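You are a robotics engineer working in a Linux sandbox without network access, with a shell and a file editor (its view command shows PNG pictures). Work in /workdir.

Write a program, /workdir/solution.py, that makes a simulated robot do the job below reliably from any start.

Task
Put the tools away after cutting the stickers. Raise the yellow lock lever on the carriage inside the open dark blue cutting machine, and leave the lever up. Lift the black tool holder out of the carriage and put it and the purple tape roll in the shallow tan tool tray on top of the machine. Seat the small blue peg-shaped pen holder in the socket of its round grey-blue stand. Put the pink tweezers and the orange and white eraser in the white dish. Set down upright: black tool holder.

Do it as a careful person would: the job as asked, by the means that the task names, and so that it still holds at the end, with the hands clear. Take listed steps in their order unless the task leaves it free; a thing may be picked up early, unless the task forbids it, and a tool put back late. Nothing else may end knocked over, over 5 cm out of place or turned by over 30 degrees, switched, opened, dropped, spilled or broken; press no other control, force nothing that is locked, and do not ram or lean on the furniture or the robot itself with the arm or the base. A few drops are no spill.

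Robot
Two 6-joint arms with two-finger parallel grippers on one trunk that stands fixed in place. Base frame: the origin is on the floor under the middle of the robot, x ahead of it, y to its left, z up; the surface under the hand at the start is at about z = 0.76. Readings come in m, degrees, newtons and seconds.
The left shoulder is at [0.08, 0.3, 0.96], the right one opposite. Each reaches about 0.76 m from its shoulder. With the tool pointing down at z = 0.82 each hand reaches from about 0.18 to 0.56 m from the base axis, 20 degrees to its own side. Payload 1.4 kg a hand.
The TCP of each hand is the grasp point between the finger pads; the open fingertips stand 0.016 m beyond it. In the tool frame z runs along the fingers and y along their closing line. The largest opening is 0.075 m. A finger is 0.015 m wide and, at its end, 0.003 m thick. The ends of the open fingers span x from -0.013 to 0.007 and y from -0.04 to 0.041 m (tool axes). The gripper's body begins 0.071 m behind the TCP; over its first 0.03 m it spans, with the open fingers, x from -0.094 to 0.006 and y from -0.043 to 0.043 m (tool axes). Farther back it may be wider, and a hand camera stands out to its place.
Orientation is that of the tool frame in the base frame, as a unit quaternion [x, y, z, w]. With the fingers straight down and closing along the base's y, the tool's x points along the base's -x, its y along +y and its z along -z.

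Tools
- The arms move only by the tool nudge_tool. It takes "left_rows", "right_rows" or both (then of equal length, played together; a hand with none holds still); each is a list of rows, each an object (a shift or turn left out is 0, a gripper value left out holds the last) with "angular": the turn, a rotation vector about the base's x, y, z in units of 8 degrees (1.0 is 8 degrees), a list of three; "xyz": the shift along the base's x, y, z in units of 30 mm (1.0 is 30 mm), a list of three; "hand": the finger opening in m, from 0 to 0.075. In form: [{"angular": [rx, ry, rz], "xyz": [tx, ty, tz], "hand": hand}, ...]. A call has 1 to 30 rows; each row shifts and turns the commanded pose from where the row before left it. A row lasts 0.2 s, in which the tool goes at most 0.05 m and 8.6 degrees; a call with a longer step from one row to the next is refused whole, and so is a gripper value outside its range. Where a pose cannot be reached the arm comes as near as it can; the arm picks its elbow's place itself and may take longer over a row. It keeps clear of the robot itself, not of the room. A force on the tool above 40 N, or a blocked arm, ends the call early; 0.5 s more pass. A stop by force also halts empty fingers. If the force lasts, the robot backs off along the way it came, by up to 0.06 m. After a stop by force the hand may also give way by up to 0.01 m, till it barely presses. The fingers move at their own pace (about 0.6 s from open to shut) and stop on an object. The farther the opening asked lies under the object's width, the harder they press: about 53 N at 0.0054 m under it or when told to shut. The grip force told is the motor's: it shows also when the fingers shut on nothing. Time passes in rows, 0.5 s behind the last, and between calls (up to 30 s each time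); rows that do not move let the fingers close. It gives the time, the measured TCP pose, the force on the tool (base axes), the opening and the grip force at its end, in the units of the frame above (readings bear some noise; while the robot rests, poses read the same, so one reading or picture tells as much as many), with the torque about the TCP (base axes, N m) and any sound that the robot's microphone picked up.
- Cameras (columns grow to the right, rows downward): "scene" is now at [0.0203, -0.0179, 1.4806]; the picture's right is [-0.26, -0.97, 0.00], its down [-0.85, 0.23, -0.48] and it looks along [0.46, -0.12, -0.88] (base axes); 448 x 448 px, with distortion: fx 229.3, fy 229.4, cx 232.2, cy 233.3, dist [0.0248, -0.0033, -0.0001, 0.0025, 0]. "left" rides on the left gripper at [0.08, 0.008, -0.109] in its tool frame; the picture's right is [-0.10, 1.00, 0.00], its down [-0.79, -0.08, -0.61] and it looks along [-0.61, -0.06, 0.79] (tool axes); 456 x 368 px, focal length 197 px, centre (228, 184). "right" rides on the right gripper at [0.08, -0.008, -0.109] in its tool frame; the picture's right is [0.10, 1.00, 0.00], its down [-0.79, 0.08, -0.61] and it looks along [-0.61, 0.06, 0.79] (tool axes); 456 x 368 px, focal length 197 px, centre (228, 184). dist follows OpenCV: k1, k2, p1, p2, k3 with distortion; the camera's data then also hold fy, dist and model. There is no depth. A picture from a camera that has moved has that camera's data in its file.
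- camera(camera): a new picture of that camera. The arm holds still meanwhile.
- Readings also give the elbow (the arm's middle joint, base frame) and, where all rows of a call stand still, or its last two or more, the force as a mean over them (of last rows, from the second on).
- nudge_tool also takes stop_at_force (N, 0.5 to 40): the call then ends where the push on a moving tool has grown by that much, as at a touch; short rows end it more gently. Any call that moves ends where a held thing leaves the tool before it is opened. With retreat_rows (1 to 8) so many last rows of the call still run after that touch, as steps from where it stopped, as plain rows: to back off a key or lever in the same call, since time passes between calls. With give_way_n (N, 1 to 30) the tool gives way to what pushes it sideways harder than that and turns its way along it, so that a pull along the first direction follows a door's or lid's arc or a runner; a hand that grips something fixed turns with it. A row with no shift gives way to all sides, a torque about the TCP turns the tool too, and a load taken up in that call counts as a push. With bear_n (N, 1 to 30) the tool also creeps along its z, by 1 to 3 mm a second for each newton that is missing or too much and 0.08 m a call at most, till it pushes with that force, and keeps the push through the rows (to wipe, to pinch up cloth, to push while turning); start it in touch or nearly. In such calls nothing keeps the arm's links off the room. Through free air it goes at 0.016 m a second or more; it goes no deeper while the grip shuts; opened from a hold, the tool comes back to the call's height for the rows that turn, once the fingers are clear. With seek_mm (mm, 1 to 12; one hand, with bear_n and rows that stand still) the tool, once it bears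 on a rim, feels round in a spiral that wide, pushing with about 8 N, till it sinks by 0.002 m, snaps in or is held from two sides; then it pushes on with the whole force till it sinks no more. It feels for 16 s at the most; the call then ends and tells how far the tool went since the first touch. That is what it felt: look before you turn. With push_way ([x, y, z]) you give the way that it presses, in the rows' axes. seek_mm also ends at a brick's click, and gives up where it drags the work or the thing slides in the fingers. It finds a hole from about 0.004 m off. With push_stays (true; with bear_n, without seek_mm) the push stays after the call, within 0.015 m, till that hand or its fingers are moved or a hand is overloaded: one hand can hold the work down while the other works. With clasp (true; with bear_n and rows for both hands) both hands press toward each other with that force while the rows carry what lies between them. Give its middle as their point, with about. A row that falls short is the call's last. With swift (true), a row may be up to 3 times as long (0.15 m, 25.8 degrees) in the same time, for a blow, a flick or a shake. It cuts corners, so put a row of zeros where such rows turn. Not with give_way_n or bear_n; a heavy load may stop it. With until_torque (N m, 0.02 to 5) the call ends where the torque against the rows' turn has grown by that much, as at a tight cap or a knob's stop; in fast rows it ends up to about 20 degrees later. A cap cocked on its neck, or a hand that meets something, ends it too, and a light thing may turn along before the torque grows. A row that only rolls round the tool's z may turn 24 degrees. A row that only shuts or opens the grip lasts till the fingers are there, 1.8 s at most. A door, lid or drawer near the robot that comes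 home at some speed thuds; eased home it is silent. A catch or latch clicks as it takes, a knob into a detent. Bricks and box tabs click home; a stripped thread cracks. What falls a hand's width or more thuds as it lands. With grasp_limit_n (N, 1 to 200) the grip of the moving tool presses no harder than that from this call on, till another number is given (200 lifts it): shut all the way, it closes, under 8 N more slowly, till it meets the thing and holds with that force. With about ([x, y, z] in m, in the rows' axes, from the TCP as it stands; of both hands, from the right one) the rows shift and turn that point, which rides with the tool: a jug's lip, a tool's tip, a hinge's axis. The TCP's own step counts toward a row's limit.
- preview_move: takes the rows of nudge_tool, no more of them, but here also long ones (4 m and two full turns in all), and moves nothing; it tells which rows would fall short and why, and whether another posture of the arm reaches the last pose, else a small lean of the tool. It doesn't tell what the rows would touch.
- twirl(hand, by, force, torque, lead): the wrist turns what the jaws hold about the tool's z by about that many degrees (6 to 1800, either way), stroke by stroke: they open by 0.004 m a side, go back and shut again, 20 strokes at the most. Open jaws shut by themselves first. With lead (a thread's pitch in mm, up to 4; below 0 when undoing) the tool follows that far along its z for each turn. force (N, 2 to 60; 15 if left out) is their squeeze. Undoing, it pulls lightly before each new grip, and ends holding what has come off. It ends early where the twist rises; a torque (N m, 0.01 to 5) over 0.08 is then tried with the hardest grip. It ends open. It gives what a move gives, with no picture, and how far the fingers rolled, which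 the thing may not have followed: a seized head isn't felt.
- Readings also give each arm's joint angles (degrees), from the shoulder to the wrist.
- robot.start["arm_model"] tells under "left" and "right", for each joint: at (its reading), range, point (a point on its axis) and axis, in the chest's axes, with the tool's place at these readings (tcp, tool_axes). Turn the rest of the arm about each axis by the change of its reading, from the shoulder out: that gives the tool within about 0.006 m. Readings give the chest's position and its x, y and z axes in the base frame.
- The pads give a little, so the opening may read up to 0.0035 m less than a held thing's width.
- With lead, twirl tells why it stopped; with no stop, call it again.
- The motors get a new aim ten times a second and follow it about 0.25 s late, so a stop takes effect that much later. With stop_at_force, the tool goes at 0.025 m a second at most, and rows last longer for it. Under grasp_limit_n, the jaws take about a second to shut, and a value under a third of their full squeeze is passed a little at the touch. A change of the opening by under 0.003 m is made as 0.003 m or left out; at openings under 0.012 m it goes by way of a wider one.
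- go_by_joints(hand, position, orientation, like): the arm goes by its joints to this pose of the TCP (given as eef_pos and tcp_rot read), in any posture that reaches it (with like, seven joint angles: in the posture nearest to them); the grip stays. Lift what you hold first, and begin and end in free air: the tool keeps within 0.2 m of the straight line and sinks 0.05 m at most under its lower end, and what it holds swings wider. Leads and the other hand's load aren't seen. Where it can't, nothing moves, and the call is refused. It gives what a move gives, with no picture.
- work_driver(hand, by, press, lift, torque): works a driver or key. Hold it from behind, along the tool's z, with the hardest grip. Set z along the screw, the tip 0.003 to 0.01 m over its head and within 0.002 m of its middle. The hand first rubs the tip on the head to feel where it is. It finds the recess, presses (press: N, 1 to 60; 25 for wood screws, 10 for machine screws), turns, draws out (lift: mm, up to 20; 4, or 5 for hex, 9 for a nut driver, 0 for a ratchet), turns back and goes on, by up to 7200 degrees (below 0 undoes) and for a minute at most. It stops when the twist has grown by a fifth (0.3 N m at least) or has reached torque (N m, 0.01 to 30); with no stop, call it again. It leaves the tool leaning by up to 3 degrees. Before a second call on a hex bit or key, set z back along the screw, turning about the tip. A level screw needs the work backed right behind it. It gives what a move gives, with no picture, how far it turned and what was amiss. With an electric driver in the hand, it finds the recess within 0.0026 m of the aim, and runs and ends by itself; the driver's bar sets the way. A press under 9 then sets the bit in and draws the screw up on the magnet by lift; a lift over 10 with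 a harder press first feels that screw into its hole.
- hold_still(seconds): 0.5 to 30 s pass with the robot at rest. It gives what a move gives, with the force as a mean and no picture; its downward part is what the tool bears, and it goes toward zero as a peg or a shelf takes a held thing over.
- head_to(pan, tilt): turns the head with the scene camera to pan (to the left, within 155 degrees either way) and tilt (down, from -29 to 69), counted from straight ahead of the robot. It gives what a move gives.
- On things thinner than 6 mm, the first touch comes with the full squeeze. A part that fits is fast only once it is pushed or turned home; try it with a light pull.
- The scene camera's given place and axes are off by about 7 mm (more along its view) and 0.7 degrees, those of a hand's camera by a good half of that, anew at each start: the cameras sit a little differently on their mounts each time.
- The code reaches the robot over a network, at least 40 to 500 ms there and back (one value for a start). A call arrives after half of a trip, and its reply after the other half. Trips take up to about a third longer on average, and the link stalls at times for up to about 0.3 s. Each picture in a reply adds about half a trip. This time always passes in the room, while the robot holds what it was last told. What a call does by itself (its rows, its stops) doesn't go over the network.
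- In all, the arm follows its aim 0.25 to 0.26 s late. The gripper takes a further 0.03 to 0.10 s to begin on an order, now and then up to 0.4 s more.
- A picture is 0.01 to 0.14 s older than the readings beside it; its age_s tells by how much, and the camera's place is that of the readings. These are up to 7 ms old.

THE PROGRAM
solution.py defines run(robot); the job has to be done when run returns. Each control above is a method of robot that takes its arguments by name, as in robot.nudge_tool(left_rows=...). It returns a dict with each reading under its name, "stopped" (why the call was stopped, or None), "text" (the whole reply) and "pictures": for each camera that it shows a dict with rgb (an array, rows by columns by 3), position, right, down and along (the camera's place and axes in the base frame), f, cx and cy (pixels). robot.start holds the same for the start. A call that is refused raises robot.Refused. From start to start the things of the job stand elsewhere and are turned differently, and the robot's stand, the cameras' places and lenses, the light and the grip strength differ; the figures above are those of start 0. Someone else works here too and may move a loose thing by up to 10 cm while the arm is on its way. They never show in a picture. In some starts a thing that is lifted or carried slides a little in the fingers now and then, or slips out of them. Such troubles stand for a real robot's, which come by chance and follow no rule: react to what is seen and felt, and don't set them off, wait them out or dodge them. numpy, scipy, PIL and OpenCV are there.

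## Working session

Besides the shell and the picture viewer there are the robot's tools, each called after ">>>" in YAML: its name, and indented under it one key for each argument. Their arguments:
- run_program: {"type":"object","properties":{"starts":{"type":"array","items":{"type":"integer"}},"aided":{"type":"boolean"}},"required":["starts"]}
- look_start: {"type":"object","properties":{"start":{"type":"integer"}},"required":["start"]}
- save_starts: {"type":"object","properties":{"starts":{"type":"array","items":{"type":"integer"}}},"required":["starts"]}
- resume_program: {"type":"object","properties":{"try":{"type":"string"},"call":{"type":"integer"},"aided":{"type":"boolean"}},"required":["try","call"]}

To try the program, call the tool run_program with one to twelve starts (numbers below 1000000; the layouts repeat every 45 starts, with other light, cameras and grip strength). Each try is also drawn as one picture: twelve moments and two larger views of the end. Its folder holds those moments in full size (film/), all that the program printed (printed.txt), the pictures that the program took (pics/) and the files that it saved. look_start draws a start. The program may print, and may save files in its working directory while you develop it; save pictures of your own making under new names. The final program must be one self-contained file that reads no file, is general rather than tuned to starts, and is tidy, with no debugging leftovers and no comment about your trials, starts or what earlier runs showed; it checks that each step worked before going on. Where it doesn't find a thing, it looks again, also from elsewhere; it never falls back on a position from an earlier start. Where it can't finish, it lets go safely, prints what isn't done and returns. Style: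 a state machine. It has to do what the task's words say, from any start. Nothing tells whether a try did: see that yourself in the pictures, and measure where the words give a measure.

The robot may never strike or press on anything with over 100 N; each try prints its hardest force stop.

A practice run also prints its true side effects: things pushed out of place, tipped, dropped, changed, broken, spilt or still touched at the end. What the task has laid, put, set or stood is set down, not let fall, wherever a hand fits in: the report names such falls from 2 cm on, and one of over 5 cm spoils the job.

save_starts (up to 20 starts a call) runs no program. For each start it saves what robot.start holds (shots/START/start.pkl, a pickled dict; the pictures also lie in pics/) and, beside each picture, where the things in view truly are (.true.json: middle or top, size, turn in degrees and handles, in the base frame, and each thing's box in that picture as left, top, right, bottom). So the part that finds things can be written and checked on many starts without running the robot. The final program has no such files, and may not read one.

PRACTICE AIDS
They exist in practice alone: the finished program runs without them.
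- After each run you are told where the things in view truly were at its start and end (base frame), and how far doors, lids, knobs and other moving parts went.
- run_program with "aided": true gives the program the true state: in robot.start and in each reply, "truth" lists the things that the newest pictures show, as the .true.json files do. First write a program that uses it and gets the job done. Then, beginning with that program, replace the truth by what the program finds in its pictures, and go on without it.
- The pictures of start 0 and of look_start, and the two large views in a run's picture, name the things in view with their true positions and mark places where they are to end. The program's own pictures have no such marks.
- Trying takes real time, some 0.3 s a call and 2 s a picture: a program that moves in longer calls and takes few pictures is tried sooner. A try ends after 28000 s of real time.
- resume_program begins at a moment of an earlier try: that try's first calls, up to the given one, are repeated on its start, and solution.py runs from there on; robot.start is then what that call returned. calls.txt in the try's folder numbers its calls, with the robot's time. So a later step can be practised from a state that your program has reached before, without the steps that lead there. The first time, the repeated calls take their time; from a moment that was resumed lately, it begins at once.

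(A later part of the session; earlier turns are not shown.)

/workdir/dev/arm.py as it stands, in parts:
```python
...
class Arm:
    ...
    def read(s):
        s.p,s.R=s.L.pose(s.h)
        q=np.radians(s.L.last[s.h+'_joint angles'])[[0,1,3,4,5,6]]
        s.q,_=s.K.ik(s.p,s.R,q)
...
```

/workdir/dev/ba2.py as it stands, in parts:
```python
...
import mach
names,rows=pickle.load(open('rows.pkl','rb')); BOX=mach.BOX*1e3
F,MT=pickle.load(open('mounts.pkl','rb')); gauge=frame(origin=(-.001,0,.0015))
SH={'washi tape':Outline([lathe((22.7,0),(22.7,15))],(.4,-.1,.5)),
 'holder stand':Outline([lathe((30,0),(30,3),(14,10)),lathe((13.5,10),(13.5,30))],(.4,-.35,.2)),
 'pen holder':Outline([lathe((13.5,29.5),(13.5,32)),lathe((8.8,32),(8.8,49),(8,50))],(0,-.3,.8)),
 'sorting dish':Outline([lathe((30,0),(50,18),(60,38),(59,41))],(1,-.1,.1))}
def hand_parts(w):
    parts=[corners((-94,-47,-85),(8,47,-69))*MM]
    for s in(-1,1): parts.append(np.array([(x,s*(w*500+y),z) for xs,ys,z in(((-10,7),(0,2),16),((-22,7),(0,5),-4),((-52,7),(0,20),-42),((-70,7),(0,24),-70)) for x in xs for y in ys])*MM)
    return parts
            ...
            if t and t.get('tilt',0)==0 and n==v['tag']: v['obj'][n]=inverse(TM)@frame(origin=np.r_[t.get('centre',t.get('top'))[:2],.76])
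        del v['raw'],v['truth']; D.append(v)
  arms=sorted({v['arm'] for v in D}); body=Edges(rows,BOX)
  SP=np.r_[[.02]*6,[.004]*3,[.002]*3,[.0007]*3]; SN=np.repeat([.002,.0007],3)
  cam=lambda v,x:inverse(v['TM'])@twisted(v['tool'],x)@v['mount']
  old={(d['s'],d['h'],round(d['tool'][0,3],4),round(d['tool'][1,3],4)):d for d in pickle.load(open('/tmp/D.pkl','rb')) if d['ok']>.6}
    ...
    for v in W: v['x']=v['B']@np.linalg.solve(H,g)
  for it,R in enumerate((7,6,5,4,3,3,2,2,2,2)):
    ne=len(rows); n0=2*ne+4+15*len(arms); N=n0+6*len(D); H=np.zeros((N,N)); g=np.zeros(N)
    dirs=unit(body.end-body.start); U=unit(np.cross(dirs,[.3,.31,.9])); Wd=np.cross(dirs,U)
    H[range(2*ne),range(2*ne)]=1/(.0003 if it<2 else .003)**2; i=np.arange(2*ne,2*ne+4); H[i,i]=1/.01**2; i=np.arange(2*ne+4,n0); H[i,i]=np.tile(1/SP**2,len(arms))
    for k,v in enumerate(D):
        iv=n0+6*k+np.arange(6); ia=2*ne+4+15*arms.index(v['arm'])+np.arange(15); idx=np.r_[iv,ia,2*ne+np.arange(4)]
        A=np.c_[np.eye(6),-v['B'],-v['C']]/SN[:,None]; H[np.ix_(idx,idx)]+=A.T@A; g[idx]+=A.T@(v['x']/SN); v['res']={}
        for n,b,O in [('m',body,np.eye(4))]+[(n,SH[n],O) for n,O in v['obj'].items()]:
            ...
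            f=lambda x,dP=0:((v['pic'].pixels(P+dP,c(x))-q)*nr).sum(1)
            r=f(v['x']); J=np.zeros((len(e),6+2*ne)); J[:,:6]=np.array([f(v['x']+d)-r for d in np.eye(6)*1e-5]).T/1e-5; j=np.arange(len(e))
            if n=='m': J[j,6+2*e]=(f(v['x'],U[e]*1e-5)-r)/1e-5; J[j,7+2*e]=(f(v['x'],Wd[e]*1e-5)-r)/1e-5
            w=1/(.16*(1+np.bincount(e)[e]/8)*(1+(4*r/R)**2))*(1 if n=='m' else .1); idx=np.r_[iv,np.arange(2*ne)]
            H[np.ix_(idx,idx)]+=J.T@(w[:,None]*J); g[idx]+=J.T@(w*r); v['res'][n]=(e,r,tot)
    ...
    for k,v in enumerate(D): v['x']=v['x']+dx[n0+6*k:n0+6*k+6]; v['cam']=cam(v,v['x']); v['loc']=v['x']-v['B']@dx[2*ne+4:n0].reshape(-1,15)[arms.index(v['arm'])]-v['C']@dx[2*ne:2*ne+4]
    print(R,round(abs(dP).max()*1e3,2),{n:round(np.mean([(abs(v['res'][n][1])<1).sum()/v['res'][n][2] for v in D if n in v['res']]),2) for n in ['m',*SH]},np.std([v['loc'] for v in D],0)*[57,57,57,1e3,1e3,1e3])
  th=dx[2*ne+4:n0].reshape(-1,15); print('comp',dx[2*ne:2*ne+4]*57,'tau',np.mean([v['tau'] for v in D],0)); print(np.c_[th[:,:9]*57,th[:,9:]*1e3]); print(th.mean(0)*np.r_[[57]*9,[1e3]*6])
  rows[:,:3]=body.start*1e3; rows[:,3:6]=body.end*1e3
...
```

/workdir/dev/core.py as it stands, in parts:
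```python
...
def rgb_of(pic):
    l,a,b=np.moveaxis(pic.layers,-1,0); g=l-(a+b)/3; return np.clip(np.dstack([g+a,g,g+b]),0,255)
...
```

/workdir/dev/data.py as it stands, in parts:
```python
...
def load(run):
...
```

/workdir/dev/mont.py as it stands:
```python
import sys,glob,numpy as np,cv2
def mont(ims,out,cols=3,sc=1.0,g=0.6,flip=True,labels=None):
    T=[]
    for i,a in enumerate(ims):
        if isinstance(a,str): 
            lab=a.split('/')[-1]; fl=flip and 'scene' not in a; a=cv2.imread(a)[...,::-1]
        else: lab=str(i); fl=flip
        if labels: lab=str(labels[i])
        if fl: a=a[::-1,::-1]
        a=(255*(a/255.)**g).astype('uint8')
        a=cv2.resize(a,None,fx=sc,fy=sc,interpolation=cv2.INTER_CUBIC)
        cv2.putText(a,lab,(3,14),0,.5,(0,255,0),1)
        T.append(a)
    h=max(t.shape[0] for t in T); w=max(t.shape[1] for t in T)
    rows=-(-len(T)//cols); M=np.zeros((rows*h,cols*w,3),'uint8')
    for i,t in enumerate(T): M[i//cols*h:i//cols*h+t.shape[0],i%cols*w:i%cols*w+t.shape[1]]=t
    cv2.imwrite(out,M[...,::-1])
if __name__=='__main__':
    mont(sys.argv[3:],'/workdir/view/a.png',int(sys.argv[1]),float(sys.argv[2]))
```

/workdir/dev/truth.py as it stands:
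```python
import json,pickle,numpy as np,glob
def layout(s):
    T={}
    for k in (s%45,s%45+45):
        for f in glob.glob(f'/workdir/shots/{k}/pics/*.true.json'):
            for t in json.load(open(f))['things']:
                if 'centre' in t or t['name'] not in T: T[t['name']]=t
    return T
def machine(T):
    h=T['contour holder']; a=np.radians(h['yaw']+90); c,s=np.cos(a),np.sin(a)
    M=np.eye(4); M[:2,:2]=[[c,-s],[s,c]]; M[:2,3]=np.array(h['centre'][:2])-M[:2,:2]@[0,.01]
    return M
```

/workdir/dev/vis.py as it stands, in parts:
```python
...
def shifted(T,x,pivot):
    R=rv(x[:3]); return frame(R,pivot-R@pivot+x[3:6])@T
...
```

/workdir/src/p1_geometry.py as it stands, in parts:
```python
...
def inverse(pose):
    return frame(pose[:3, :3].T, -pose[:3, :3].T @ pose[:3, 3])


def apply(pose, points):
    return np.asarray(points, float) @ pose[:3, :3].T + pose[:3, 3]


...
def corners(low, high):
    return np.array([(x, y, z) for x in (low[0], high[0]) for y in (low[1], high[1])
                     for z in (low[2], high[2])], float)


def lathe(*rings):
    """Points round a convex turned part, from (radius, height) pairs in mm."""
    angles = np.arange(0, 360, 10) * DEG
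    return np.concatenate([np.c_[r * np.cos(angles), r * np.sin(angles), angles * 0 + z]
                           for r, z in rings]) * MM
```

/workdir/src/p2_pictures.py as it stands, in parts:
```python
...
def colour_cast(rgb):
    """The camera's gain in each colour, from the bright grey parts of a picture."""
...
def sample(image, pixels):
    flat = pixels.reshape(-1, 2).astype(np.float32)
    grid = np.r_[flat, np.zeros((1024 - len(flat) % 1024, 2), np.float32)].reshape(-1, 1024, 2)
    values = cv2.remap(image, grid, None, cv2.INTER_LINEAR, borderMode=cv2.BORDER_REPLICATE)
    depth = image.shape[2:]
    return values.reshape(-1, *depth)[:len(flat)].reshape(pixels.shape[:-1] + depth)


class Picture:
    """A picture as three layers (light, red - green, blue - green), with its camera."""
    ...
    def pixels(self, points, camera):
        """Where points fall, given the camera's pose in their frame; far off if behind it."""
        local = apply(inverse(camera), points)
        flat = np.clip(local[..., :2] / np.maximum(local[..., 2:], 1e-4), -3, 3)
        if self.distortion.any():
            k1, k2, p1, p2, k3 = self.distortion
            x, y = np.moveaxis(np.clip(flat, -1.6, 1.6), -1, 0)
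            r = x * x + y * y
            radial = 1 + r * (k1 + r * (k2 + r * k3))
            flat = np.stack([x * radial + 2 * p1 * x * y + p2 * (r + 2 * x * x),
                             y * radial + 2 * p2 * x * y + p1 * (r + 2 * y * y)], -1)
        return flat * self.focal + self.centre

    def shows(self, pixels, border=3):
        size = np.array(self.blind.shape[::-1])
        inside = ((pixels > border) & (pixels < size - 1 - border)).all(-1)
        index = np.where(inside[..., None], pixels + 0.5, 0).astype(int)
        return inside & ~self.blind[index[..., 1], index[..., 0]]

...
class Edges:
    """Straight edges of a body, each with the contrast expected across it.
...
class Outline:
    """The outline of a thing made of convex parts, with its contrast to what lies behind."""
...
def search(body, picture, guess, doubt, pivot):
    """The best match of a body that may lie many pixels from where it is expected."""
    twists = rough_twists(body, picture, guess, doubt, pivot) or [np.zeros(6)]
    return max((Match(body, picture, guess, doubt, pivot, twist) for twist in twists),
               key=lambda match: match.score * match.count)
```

```bash
cd /workdir/dev; sed -i "s/\[.0007\]\*3\]; SN/[.004]*3]; SN/; s/^names,rows=pickle.load(open('rows.pkl','rb')); BOX=mach.BOX\*1e3/names,rows=pickle.load(open('rows.pkl','rb')); BOX=np.array([[(-13,-9,800),(13,23,853)],[(19,-12,818),(36,31,863)],[(17,-228,876),(34,228,888)],[(-29,232,760),(120,266,888)],[(-29,-266,760),(120,-232,888)],[(-54,232,760),(0,266,832)],[(-54,-266,760),(0,-232,832)],[(27,-222,894),(116,-32,902)]]); rows[:,:6]+=[-3,0,-2]*2/; s/(7,6,5,4,3,3,2,2,2,2)/(7,6,5,4,3,3,3,2,2,2,2,2)/; s/(1 if n=='m' else .1)/(1 if n=='m' else .2)/" ba2.py; python ba2.py 2>&1 | tail -42 | cut -c1-220 | grep -v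 Warn
cat > t7.py <<'E'
from ba2 import *
names,rows=pickle.load(open('rows2.pkl','rb')); D=pickle.load(open('/tmp/D2.pkl','rb'))
def wire(v,parts,c,r,S=400):
    pic=v['pic']; pic.layers=pic.layers.astype('f'); u=pic.pixels(c,v['cam']); R=r*197/apply(inverse(v['cam']),c)[2]; k=2*R/S
    a=cv2.warpAffine((255*(rgb_of(pic)/255)**.5).astype('uint8'),np.array([[k,0,u[0]-R],[0,k,u[1]-R]]),(S,S),flags=cv2.INTER_CUBIC|cv2.WARP_INVERSE_MAP)
    for p in parts:
        h=cv2.convexHull(((pic.pixels(p,v['cam'])-u+R)/k).astype(np.int32)); cv2.polylines(a,[h],True,(255,0,0),1)
    return a
if __name__=='__main__':
    H=np.array([0,.01,.804]); parts=[lathe((13.5,29.5),(13.5,32))+H,lathe((8.8,32),(8.8,50))+H,corners((-14,-7.5,840),(-2,-2.5,850))*MM]
    W=[v for v in D if v['arm'][0] in(7,29,3) and v['tag'] in('near','machine')]; W=[v for v in W if v['pic'].shows(v['pic'].pixels(H+[0,-.01,.04],v['cam']))]; W.sort(key=lambda v:np.linalg.norm(v['cam'][:3,3]-H)); W=W[:24]; W.sort(key=lambda v:np.arctan2(*(H-v['cam'][:3,3])[1::-1]))
    mont([wire(v,parts,H+[0,-.004,.035],.03) for v in W[::2]],'/workdir/view/a.png',4,1,g=1)
E
rm ../view/a.png; python t7.py
```

```text
3 0.29 {'m': np.float64(0.93), 'washi tape': np.float64(0.91), 'holder stand': np.float64(0.88), 'pen holder': np.float64(0.93), 'sorting dish': np.float64(0.9)} [0.11 0.11 0.12 0.66 0.95 0.78]
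2 0.28 {'m': np.float64(0.93), 'washi tape': np.float64(0.92), 'holder stand': np.float64(0.88), 'pen holder': np.float64(0.93), 'sorting dish': np.float64(0.9)} [0.11 0.1  0.11 0.63 0.92 0.78]
2 0.22 {'m': np.float64(0.93), 'washi tape': np.float64(0.92), 'holder stand': np.float64(0.88), 'pen holder': np.float64(0.93), 'sorting dish': np.float64(0.91)} [0.1  0.09 0.11 0.61 0.91 0.77]
2 0.18 {'m': np.float64(0.93), 'washi tape': np.float64(0.91), 'holder stand': np.float64(0.88), 'pen holder': np.float64(0.92), 'sorting dish': np.float64(0.91)} [0.1  0.09 0.11 0.61 0.91 0.77]
2 0.15 {'m': np.float64(0.93), 'washi tape': np.float64(0.91), 'holder stand': np.float64(0.88), 'pen holder': np.float64(0.92), 'sorting dish': np.float64(0.91)} [0.1  0.09 0.11 0.6  0.9  0.77]
2 0.1 {'m': np.float64(0.93), 'washi tape': np.float64(0.9), 'holder stand': np.float64(0.88), 'pen holder': np.float64(0.92), 'sorting dish': np.float64(0.9)} [0.1  0.09 0.11 0.6  0.9  0.76]
comp [0.03 0.02 0.57 0.52] tau [ 0.    8.13  4.62  0.66 -0.06 -0.  ]
[[-0.55 -0.12  0.2   0.15 -1.9   1.16  0.12 -0.32 -0.04  0.31 -0.42 -1.15  4.11  3.15  0.73]
 [ 0.05  0.1  -0.26  0.24  0.41 -0.89 -0.06  0.08 -0.04  0.98  0.3  -1.16  2.05  0.84  0.32]
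 [-0.1  -0.14 -0.02  0.91 -1.24  0.26 -0.15 -0.03 -0.01 -0.1  -0.38  0.89  5.29  3.65 -0.29]
 [ 0.14  0.25  0.5  -2.05  0.33  1.06 -0.26  0.09  0.04  1.37 -0.   -0.45 -2.64 -1.03  5.7 ]
 [-0.17 -0.12  0.41 -0.68 -1.17 -0.64  0.02  0.02  0.02  0.14  0.05  0.02  1.66  2.14  1.58]
 [ 0.4  -0.23  0.1   3.38  1.39 -2.69 -0.2   0.17 -0.11 -0.23  0.1   0.59 15.76  3.42 -1.15]
 [ 0.24 -0.11  0.46 -2.52  1.09 -4.49  0.06 -0.18  0.17  0.44  0.65  0.75 -7.56 -5.21  4.83]
 [ 0.31 -0.37  0.1  -2.12  1.18  0.15 -0.08 -0.26  0.01  1.12 -0.25  0.09 -6.91  1.73  1.49]
 [-0.49 -0.29  0.1   1.36 -2.07 -0.18 -0.11 -0.66  0.    0.14  0.54 -1.26  7.65  1.49 -1.33]
 [-0.02  0.06 -0.15  2.94  0.44  2.02 -0.   -0.14  0.08 -0.19  0.42 -0.76 12.71 -0.17 -2.18]
 [ 0.26 -0.01 -0.39 -0.03  0.21  0.47 -0.16 -0.11 -0.02  0.29 -0.16 -0.9   0.39  1.42 -0.26]
 [-0.13  0.28 -0.24 -1.13 -0.63  3.63 -0.06 -0.    0.15  2.18 -0.95  0.67 -2.54 -2.44  4.06]]
[-0.   -0.06  0.07  0.04 -0.16 -0.01 -0.07 -0.11  0.02  0.54 -0.01 -0.22  2.5   0.75  1.13]
coverback  [ -65.44  225.    793.62  -65.44 -225.    793.62] 201 0.20
strip      [-202.46  208.    793.84 -202.46 -208.    793.84] 137 0.08
coverL     [-195.01  228.83  793.15  -78.01  228.83  794.15] 85 0.13
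coverR     [ -78.01 -228.69  794.05 -195.01 -228.69  793.05] 96 0.23
lineL      [-181.01  172.89  793.52  -79.01  172.89  794.52] 104 0.14
lineR      [-181.01 -172.72  793.39  -79.01 -172.72  794.39] 105 0.16
text       [-149.45   76.    793.75 -149.45  -76.    793.75] 117 0.52
bed        [ -42.71  215.    789.71  -42.71 -215.    789.71] 199 0.19
rod        [  28.3   150.    802.52   28.3  -150.    802.52] 186 0.23
lip        [  13.64  210.    873.25   13.64 -210.    873.25] 199 0.26
top        [ 23.38 210.   890.38  23.38 -20.   890.38] 164 0.29
sideL      [ 14.55 230.31 806.    14.55 230.31 872.  ] 75 0.19
sideR      [  13.92 -229.65  872.     13.92 -229.65  806.  ] 98 0.28
topL       [ 22.02 231.15 890.28 112.02 231.15 891.28] 70 0.37
trayF      [ 36.52 192.   890.87  36.52   8.   890.87] 148 0.77
trayB      [107.37 192.   883.81 107.37   8.   883.81] 118 0.42
carT       [ 17.24  29.   863.13  17.24  -7.   863.13] 104 0.37
carL       [ 17.22  32.39 822.    17.22  32.39 862.  ] 97 0.66
carR       [ 17.84 -14.3  862.    17.84 -14.3  848.  ] 7 0.35
padL       [-28.76 182.   799.26 -28.76 222.   799.26] 68 0.13
padR       [ -28.96 -222.    799.43  -28.96 -182.    799.43] 78 0.14
panelF     [  23.89  -45.    902.36   23.89 -215.    902.36] 141 0.15
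```

View /workdir/view/a.png

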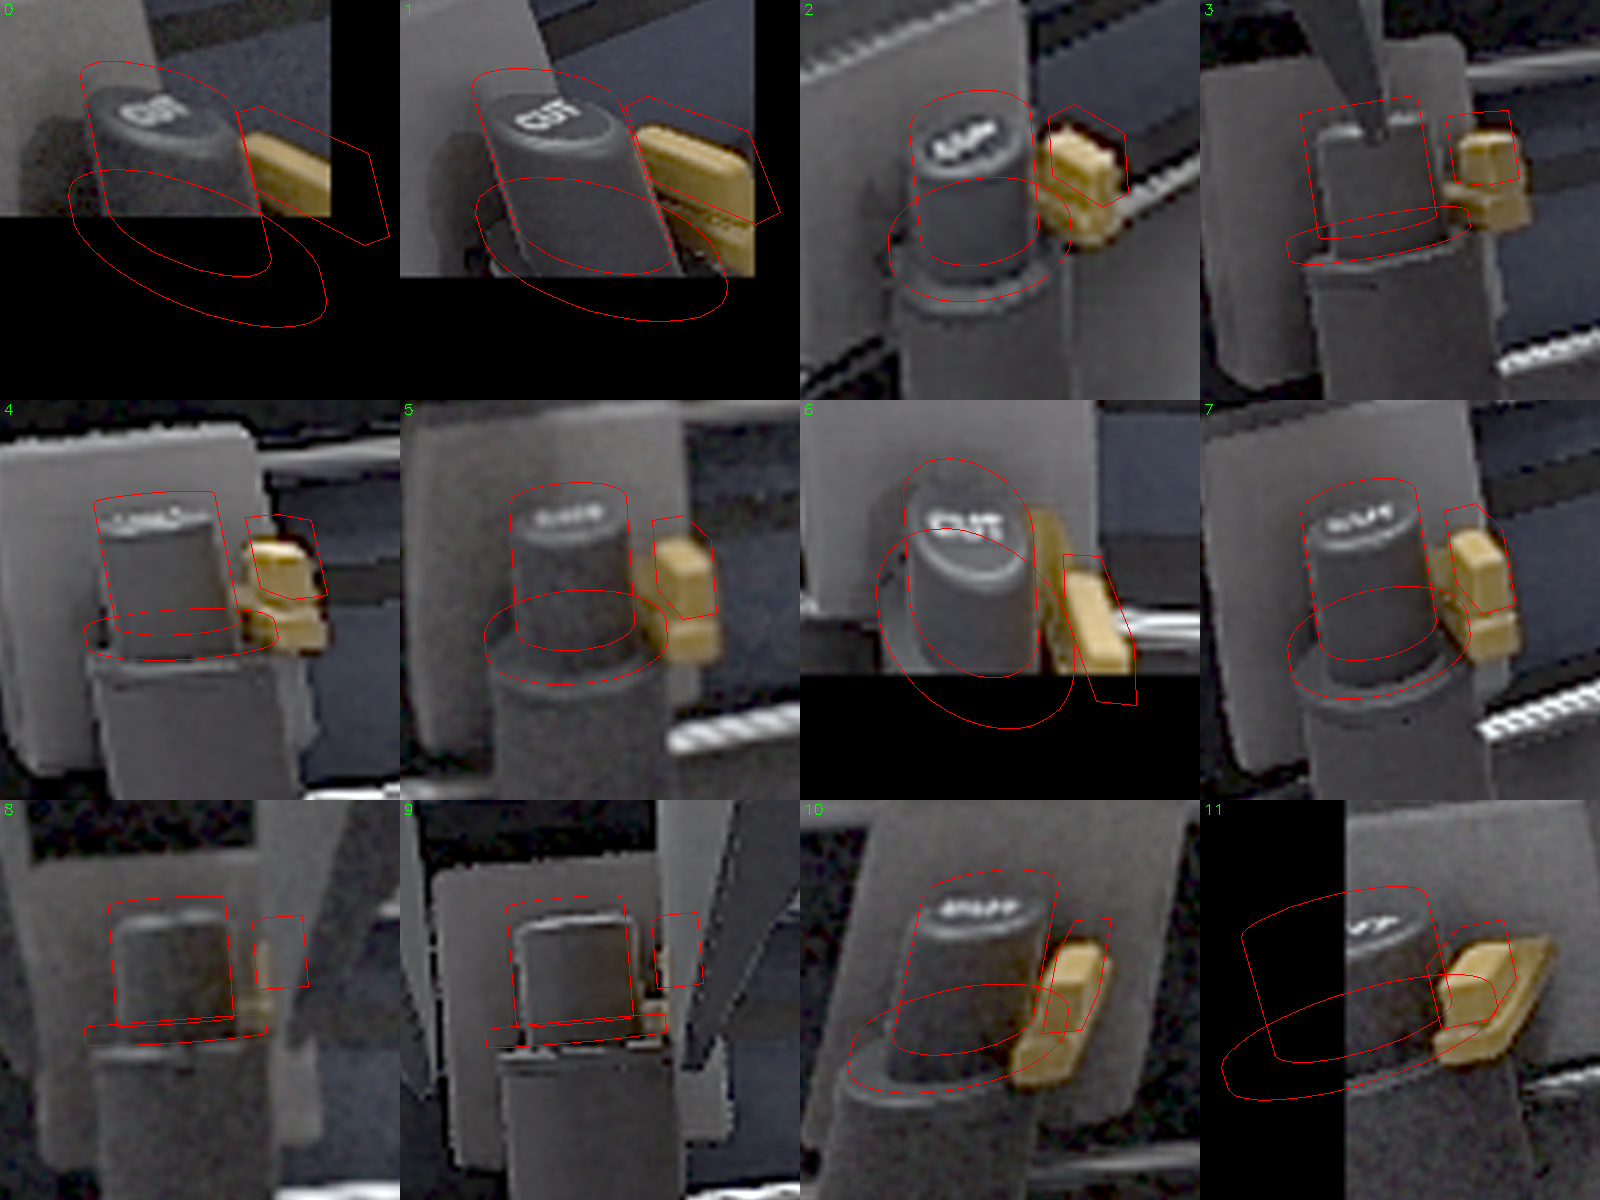

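```bash
cd /workdir/dev; python - <<'E'
s=open('ba2.py').read()
s=s.replace("def hand_parts","SH['lever']=Outline([corners((-13.7,-6.9,840),(-2,-2.1,848.7))*MM,corners((-14.5,-8.3,835.7),(0,-.7,840.7))*MM],(.4,.15,-.45))\nSH['head']=Outline([lathe((8.7,32),(8.7,48.7),(7.6,50))+[0,.01,.804]],(-.5,0,0))\ndef hand_parts")
s=s.replace("        del v['raw']","        if np.linalg.norm(apply(inverse(TM),v['tool'][:3,3])-[0,0,.85])<.17: v['obj']['lever']=v['obj']['head']=np.eye(4)\n        del v['raw']")
s=s.replace("n0=2*ne+4+15*len(arms); N=n0+6*len(D);","n0=2*ne+4+15*len(arms); N=n0+6*len(D)+len(SH);")
s=s.replace("    for k,v in enumerate(D):\n        iv","    H[range(N-len(SH),N),range(N-len(SH),N)]=1/.0007**2\n    for k,v in enumerate(D):\n        iv")
s=s.replace("A=np.c_[np.eye(6),-v['B'],-v['C']]/SN[:,None]; H[np.ix_(idx,idx)]+=A.T@A; g[idx]+=A.T@(v['x']/SN)","A=np.c_[np.eye(6),-v['B'],-v['C']]; v['G']=np.c_[v['B'][:,:6],np.eye(6)]; v['Wn']=Wn=np.linalg.inv(v['G']@np.diag(SJ**2)@v['G'].T); H[np.ix_(idx,idx)]+=A.T@Wn@A; g[idx]+=A.T@Wn@v['x']")
s=s.replace("J=np.zeros((len(e),6+2*ne));","J=np.zeros((len(e),6+2*ne+len(SH)));")
s=s.replace("            w=1/(.16","            else: J[:,6+2*ne+list(SH).index(n)]=197/np.linalg.norm(P-c(v['x'])[:3,3],axis=1)\n            w=1/(.16")
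s=s.replace("idx=np.r_[iv,np.arange(2*ne)]","idx=np.r_[iv,np.arange(2*ne),np.arange(N-len(SH),N)]")
s=s.replace("(1 if n=='m' else .2)","(1 if n=='m' else .4)")
s=s.replace("  cam=lambda","  SJ=np.r_[[.003]*6,[.001]*3,[.0004]*3]\n  cam=lambda")
s=s.replace("    print(R,round","""    if it>2:
        Cv=np.linalg.inv(H); acc=0
        for k,v in enumerate(D):
            iv=n0+6*k+np.arange(6); ia=2*ne+4+15*arms.index(v['arm'])+np.arange(15); idx=np.r_[iv,ia,2*ne+np.arange(4)]; A=np.c_[np.eye(6),-v['B'],-v['C']]
            Kk=np.diag(SJ**2)@v['G'].T@v['Wn']; acc=acc+(Kk@v['loc'])**2+np.diag(Kk@A@Cv[np.ix_(idx,idx)]@A.T@Kk.T+np.diag(SJ**2)-Kk@v['G']@np.diag(SJ**2))
        SJ=np.sqrt(acc/len(D))
    if it==13: print(SJ*np.r_[[57]*9,[1e3]*3],dx[-len(SH):]*1e3)
    if it==13: print(R,round""")
s=s.replace("(7,6,5,4,3,3,3,2,2,2,2,2)","(7,6,5,4,4,3,3,3,3,2,2,2,2,2)").replace("print(np.c_[th[:,:9]*57,th[:,9:]*1e3]);","print(th.std(0)*np.r_[[57]*9,[1e3]*6]);")
open('ba2.py','w').write(s)
E
python ba2.py 2>&1 | cut -c1-260 | grep -v Warn; rm ../view/a.png; sed -i 's/,4,1,g=1)/,6,.65,g=1)/; s/W\[::2\]/W/' t7.py; python t7.py
```

```text
[0.14 0.07 0.13 0.12 0.18 0.12 0.06 0.06 0.06 0.34 0.39 0.36] [-0.41 -0.14  0.02 -0.41  0.11 -0.14]
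2 0.1 {'m': np.float64(0.93), 'washi tape': np.float64(0.93), 'holder stand': np.float64(0.89), 'pen holder': np.float64(0.95), 'sorting dish': np.float64(0.76), 'lever': np.float64(0.58), 'head': np.float64(0.35)} [0.18 0.15 0.17 0.68 1.1  0.89]
comp [ 0.05 -0.03  0.63  0.61] tau [ 0.    8.13  4.62  0.66 -0.06 -0.  ]
[0.35 0.2  0.21 1.75 1.12 2.   0.14 0.23 0.08 0.39 0.38 0.82 6.79 2.23 1.64]
[-0.15 -0.51  0.28  0.05 -0.05 -0.16 -0.06 -0.2   0.02  0.42  0.13 -0.46  0.65  0.46  0.17]
coverback  [ -65.56  225.    795.73  -65.56 -225.    795.73] 202 0.20
strip      [-202.73  208.    794.99 -202.73 -208.    794.99] 137 0.08
coverL     [-195.03  229.21  795.07  -78.03  229.21  796.07] 86 0.13
coverR     [ -78.02 -228.67  795.84 -195.02 -228.67  794.84] 97 0.15
lineL      [-181.03  173.27  795.41  -79.03  173.27  796.41] 103 0.13
lineR      [-181.03 -172.64  795.21  -79.03 -172.64  796.21] 105 0.13
text       [-149.68   76.    795.29 -149.68  -76.    795.29] 117 0.49
bed        [ -42.72  215.    791.95  -42.72 -215.    791.95] 199 0.18
rod        [  28.37  150.    805.22   28.37 -150.    805.22] 186 0.21
lip        [  13.26  210.    876.     13.26 -210.    876.  ] 199 0.26
top        [ 22.84 210.   893.2   22.84 -20.   893.2 ] 164 0.32
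sideL      [ 14.28 230.93 806.    14.28 230.93 872.  ] 76 0.18
sideR      [  13.77 -229.7   872.     13.77 -229.7   806.  ] 96 0.20
topL       [ 21.98 231.65 893.49 111.98 231.65 894.49] 71 0.36
trayF      [ 34.14 192.   894.46  34.14   8.   894.46] 157 0.88
trayB      [107.51 192.   887.01 107.51   8.   887.01] 125 0.51
carT       [ 16.83  29.   865.89  16.83  -7.   865.89] 105 0.40
carL       [ 17.01  32.87 822.    17.01  32.87 862.  ] 97 0.64
carR       [ 17.85 -14.24 862.    17.85 -14.24 848.  ] 6 0.26
padL       [-28.99 182.   801.72 -28.99 222.   801.72] 68 0.12
padR       [ -28.96 -222.    801.71  -28.96 -182.    801.71] 78 0.12
panelF     [  23.28  -45.    905.21   23.28 -215.    905.21] 141 0.13
```

View /workdir/view/a.png

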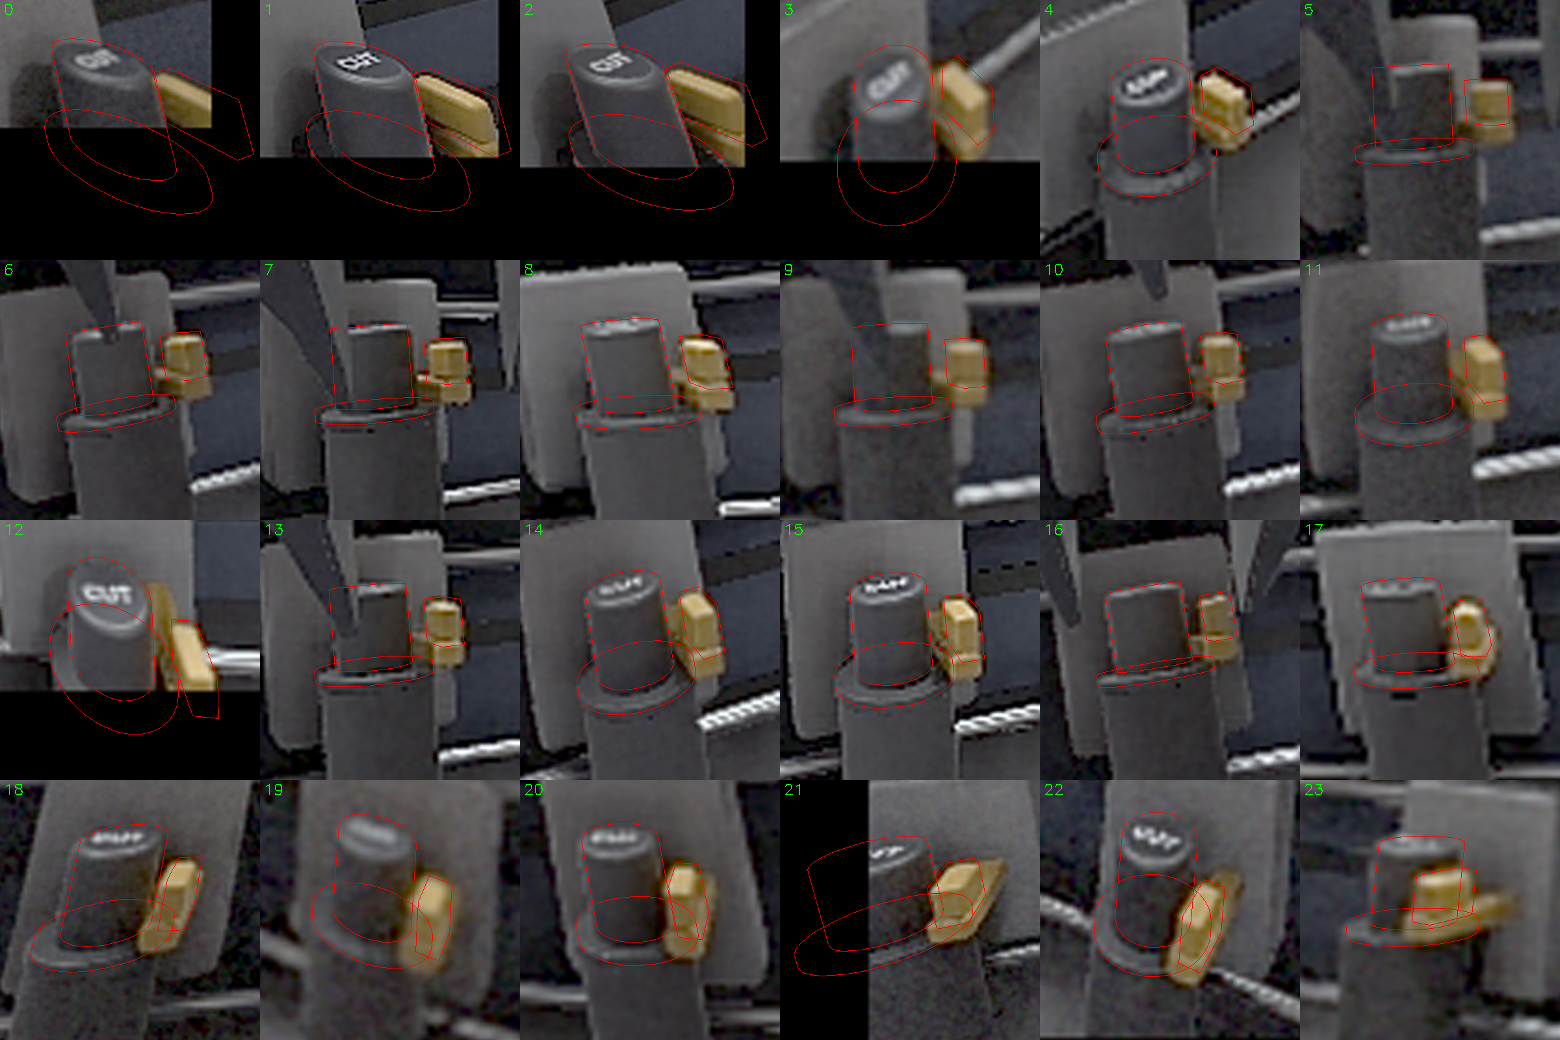

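```bash
cd /workdir/src; cat > p1_geometry.py <<'E'
import cv2
import numpy as np
from scipy.ndimage import gaussian_filter1d
from scipy.spatial.transform import Rotation

MM = 1e-3
DEG = np.pi / 180
UP = np.array([0.0, 0.0, 1.0])


# ---------------------------------------------------------------- geometry
# Poses are 4 x 4 matrices, twists are (turn, shift); both may come in batches.

def unit(vector):
    vector = np.asarray(vector, float)
    return vector / (np.linalg.norm(vector, axis=-1, keepdims=True) + 1e-12)


def turn(vector):
    vector = np.asarray(vector, float)
    return Rotation.from_rotvec(vector.reshape(-1, 3).copy()).as_matrix().reshape(vector.shape + (3,))


def frame(rotation=np.eye(3), origin=np.zeros(3)):
    batch = np.broadcast_shapes(np.shape(rotation)[:-2], np.shape(origin)[:-1])
    pose = np.zeros(batch + (4, 4))
    pose[..., :3, :3], pose[..., :3, 3], pose[..., 3, 3] = rotation, origin, 1
    return pose


def times(matrix, vector):
    return np.einsum("...ij,...j->...i", matrix, vector)


def inverse(pose):
    back = np.swapaxes(pose[..., :3, :3], -1, -2)
    return frame(back, -times(back, pose[..., :3, 3]))


def apply(pose, points):
    return times(pose[..., :3, :3], np.asarray(points, float)) + pose[..., :3, 3]


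def moved(pose, shift):
    return frame(pose[..., :3, :3], pose[..., :3, 3] + shift)


def twisted(pose, twist, pivot=None):
    """The pose turned about the pivot (by default its own origin), then shifted."""
    pivot = pose[..., :3, 3] if pivot is None else pivot
    rotation = turn(twist[..., :3])
    return frame(rotation, pivot - times(rotation, pivot) + twist[..., 3:]) @ pose


def twist_between(start, end):
    rotation = end[..., :3, :3] @ np.swapaxes(start[..., :3, :3], -1, -2)
    vector = Rotation.from_matrix(rotation.reshape(-1, 3, 3)).as_rotvec()
    return np.concatenate([vector.reshape(rotation.shape[:-1]), end[..., :3, 3] - start[..., :3, 3]], -1)


def doubt_of(angle, length):
    """The covariance of a twist, from its spread in degrees and mm (one value or three each)."""
    return np.diag(np.r_[np.ones(3) * angle * DEG, np.ones(3) * length * MM] ** 2 + 1e-14)


def yawed(heading):
    return turn(np.multiply.outer(heading, UP) * DEG)


def aim(heading, lean):
    """Tool axes: the fingers swing from straight down toward the heading (degrees)."""
    return yawed(heading) @ turn(np.multiply.outer(lean, [0, -DEG, 0])) @ np.diag([-1.0, 1.0, -1.0])


def cuboid(xs, ys, zs):
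    """The corners of a box, from its extents in mm."""
    return np.array([(x, y, z) for x in xs for y in ys for z in zs]) * MM


def lathe(*rings):
    """Points round a convex turned part, from (radius, height) pairs in mm."""
    angles = np.arange(0, 360, 10) * DEG
    return np.concatenate([np.c_[r * np.cos(angles), r * np.sin(angles), angles * 0 + z]
                           for r, z in rings]) * MM
E
python - <<'E'
s=open('p2_pictures.py').read()
s=s.replace("local = apply(inverse(camera), points)\n        flat","local = (points - camera[:3, 3]) @ camera[:3, :3]\n        flat")
open('p2_pictures.py','w').write(s)
E
cat > p3_models.py <<'E'


# ---------------------------------------------------------------- the machine and the hand
# All places are in the machine's frame: x into the machine from the axis of the
# carriage's sleeve, y to the left from its middle, z up from the floor.

TABLE = 0.76
COVER_TOP = 0.7955
TRAY_FLOOR = 0.886
SLEEVE = np.array([0.0, 0.010, 0.804])
LEVER_PIVOT = np.array([0.013, -0.0045, 0.0])
LEVER_OPEN = 75

MACHINE = Edges([
    (-65.6, 225, 795.7, -65.6, -225, 795.7, 0.87, -0.08, 0.19, 0),        # cover, hinge side
    (-202.7, 208, 795, -202.7, -208, 795, 0.79, 0.19, -0.34, 1),          # cover, orange strip
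    (-195, 229.1, 795.5, -78, 229.1, 795.5, 0.3, -0.14, 0.21, 0),         # cover, ends
    (-78, -228.8, 795.5, -195, -228.8, 795.5, 0.3, -0.14, 0.21, 0),
    (-181, 173.2, 795.8, -79, 173.2, 795.8, 0.53, 0, -0.03, 1),           # cover, white lines
    (-181, -172.7, 795.8, -79, -172.7, 795.8, 0.53, 0, -0.03, 1),
    (-42.7, 215, 792, -42.7, -215, 792, -0.94, 0.03, -0.04, 0),           # bed
    (28.4, 150, 805.2, 28.4, -150, 805.2, 1.09, -0.02, 0.02, 1),          # feed rod
    (13.3, 210, 876, 13.3, -210, 876, -0.55, 0.04, -0.13, 0),             # housing, lip
    (22.8, 210, 893.2, 22.8, -20, 893.2, -0.79, 0.04, -0.09, 0),          # housing, top
    (14.1, 230.8, 806, 14.1, 230.8, 872, -0.43, -0.09, 0.14, 0),          # side panels
    (14.1, -229.9, 872, 14.1, -229.9, 806, -0.62, -0.09, 0.17, 0),
    (22, 231.6, 894, 112, 231.6, 894, -0.32, -0.09, 0.18, 0),
    (107.5, 192, 887, 107.5, 8, 887, 0.65, 0.12, -0.17, 0),               # tray, back
    (-29, 182, 801.7, -29, 222, 801.7, 0.6, -0.02, 0.02, 0),              # mat guides
    (-29, -222, 801.7, -29, -182, 801.7, 0.6, -0.02, 0.02, 0),
    (23.3, -45, 905.2, 23.3, -215, 905.2, -0.82, 0.04, -0.07, 0),         # control panel
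], blocks=[
    (-13, -12, 800, 13, 24, 853), (17, -16, 818, 36, 35, 866), (17, -228, 879, 34, 228, 891),
    (-29, 233, 760, 120, 266, 891), (-29, -266, 760, 120, -233, 891), (-54, 233, 760, 0, 266, 834),
    (-54, -266, 760, 0, -233, 834), (27, -222, 897, 116, -32, 904),
])


def finger_edges(opening):
    """The outline of both fingers in the tool frame, as the hand's camera sees it."""
    rows = []
    for start, end, contrast in (((-42.4, 1.7, -25.4), (-10.9, -0.2, 9.6), -1),
                                 ((7.2, 18.1, -40.8), (6.6, 4.5, -5.9), 1),
                                 ((6.8, 4.5, 0.6), (6.9, 1.6, 14.4), 1)):
        start, end = np.array([start, end]) + [0, opening / MM / 2, 0]
        rows.append((*start, *end, contrast, 0, 0, 0))
        rows.append((*end * [1, -1, 1], *start * [1, -1, 1], contrast, 0, 0, 0))
    return Edges(rows)


def hand_parts(opening):
    """The gripper's body and its two fingers as convex parts in the tool frame."""
    sections = (((-10, 7), (0, 2), [16]), ((-22, 7), (0, 5), [-4]),
                ((-52, 7), (0, 20), [-42]), ((-70, 7), (0, 24), [-70]))
    finger = np.concatenate([cuboid(*section) for section in sections]) + [0, opening / 2, 0]
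    return [cuboid((-94, 8), (-47, 47), (-85, -69)), finger, finger * [1, -1, 1]]


def top_view(picture, camera, height, xs, ys):
    """The picture laid on a level plane: its layers, and where they are valid."""
    pixels = picture.pixels(np.stack([*np.meshgrid(xs, ys, indexing="ij"),
                                      np.full((len(xs), len(ys)), height)], -1), camera)
    return sample(cv2.GaussianBlur(picture.layers, (0, 0), 0.7), pixels), picture.shows(pixels, 0)


def tints(layers):
    """Light, and the red and blue tints relative to it."""
    light = layers[..., 0]
    return light, layers[..., 1] / (light + 10), layers[..., 2] / (light + 10)


def find_machine(picture):
    """The robot's base in the machine's frame, found by the blue cover; None if it isn't seen."""
    grid = np.arange(-1.1, 1.1, 0.01)
    candidates = []
    for heading in range(-90, 91, 3):
        base = frame(yawed(-heading))
        layers, valid = top_view(picture, base @ picture.pose, COVER_TOP, grid, grid)
        light, red, blue = tints(layers)
        cover = (valid & (blue > 0.1) & (red < 0.02) & (light > 25)).astype(np.float32)
        merit = cv2.blur(cover, (45, 13)) * 2.5 - cv2.blur(cover, (51, 19)) * 2.5 * 0.9
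        row, column = np.unravel_index(merit.argmax(), merit.shape)
        candidates.append((merit.max(), heading, moved(base, [-0.134 - grid[row], -grid[column], 0])))
    middle = np.array([-0.08, 0.0, 0.82])
    for _, _, base in sorted(candidates, reverse=True)[:4]:
        match = search(MACHINE, picture, base @ picture.pose, doubt_of((1, 1, 2.5), 12), middle)
        if match.score > 0.5 and match.count > 60:
            base = match.camera @ inverse(picture.pose)
            level = yawed(np.arctan2(base[1, 0], base[0, 0]) / DEG)
            return frame(level, (middle - level @ apply(inverse(base), middle)) * [1, 1, 0])
    return None
E
cd ../dev; cat > t8.py <<'E'
from core import *
import time
t=time.time()
for s in list(range(48))+[68,70,71]:
    st=pickle.load(open(f'/workdir/shots/{s}/start.pkl','rb')); raw=st['pictures']['scene']; pic=Picture(raw,colour_cast(raw['rgb'])); TM=machine(layout(s))
    b=find_machine(pic)
    if b is None: print(s,'NONE',end=' | '); continue
    x=twist_between(np.eye(4),b@TM); m=search(MACHINE,pic,b@pic.pose,doubt_of(1,8),np.array([0,0,.8]))
    print(s,'%.1f %.0f %.0f s%.2f n%d'%(x[2]/DEG,x[3]*1e3,x[4]*1e3,m.score,m.count),end=' | ')
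print(time.time()-t)
E
python t8.py
```

```text
0 0.4 -4 1 s0.89 n115 | 1 -0.5 0 -3 s0.89 n80 | 2 -0.3 -6 7 s0.83 n70 | 3 -0.5 -5 1 s0.98 n105 | 4 0.7 -4 3 s0.96 n109 | 5 -0.5 2 -4 s0.93 n104 | 6 0.0 8 -1 s0.85 n85 | 7 -0.3 -11 -1 s0.89 n82 | 8 -0.1 1 8 s0.94 n105 | 9 -0.4 9 -7 s0.95 n109 | 10 -0.7 -4 -15 s0.91 n93 | 11 -0.3 6 -6 s0.91 n92 | 12 -0.2 -1 9 s0.93 n89 | 13 -0.0 5 12 s0.91 n88 | 14 -0.2 7 -9 s0.95 n104 | 15 -0.1 8 -2 s0.94 n102 | 16 -0.6 -8 4 s0.96 n116 | 17 0.4 -0 -1 s0.88 n100 | 18 0.4 -6 -1 s0.90 n88 | 19 -0.3 6 -2 s0.94 n102 | 20 0.1 -7 -5 s0.89 n76 | 21 -0.7 19 -23 s0.91 n90 | 22 0.1 11 -10 s0.95 n107 | 23 -0.5 -10 4 s0.96 n109 | 24 0.4 9 -2 s0.87 n90 | 25 NONE | 26 0.5 4 4 s0.84 n87 | 27 0.1 -10 -2 s0.96 n108 | 28 -0.5 3 -6 s0.94 n106 | 29 -0.3 -7 5 s0.97 n110 | 30 -0.0 2 1 s0.94 n100 | 31 -0.8 10 -15 s0.90 n77 | 32 -0.2 -6 -9 s0.94 n112 | 33 -0.5 -7 -8 s0.88 n84 | 34 0.3 -11 11 s0.94 n112 | 35 -0.4 -7 -0 s0.93 n80 | 36 0.7 -10 -0 s0.95 n118 | 37 0.7 -8 3 s0.92 n108 | 38 -0.1 -5 1 s0.96 n109 | 39 -0.6 8 -12 s0.96 n109 | 40 -0.3 -9 19 s0.91 n107 | 41 -0.1 -9 -3 s0.98 n112 | 42 0.3 11 8 s0.91 n117 | 43 0.1 -1 3 s0.93 n117 | 44 -0.4 -7 3 s0.89 n81 | 45 0.1 -4 4 s0.91 n104 | 46 -1.0 1 -6 s0.90 n110 | 47 0.6 5 4 s0.88 n76 | 68 -0.6 -0 3 s0.94 n91 | 70 NONE | 71 -0.0 3 6 s0.85 n88 | 29.75611639022827
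```

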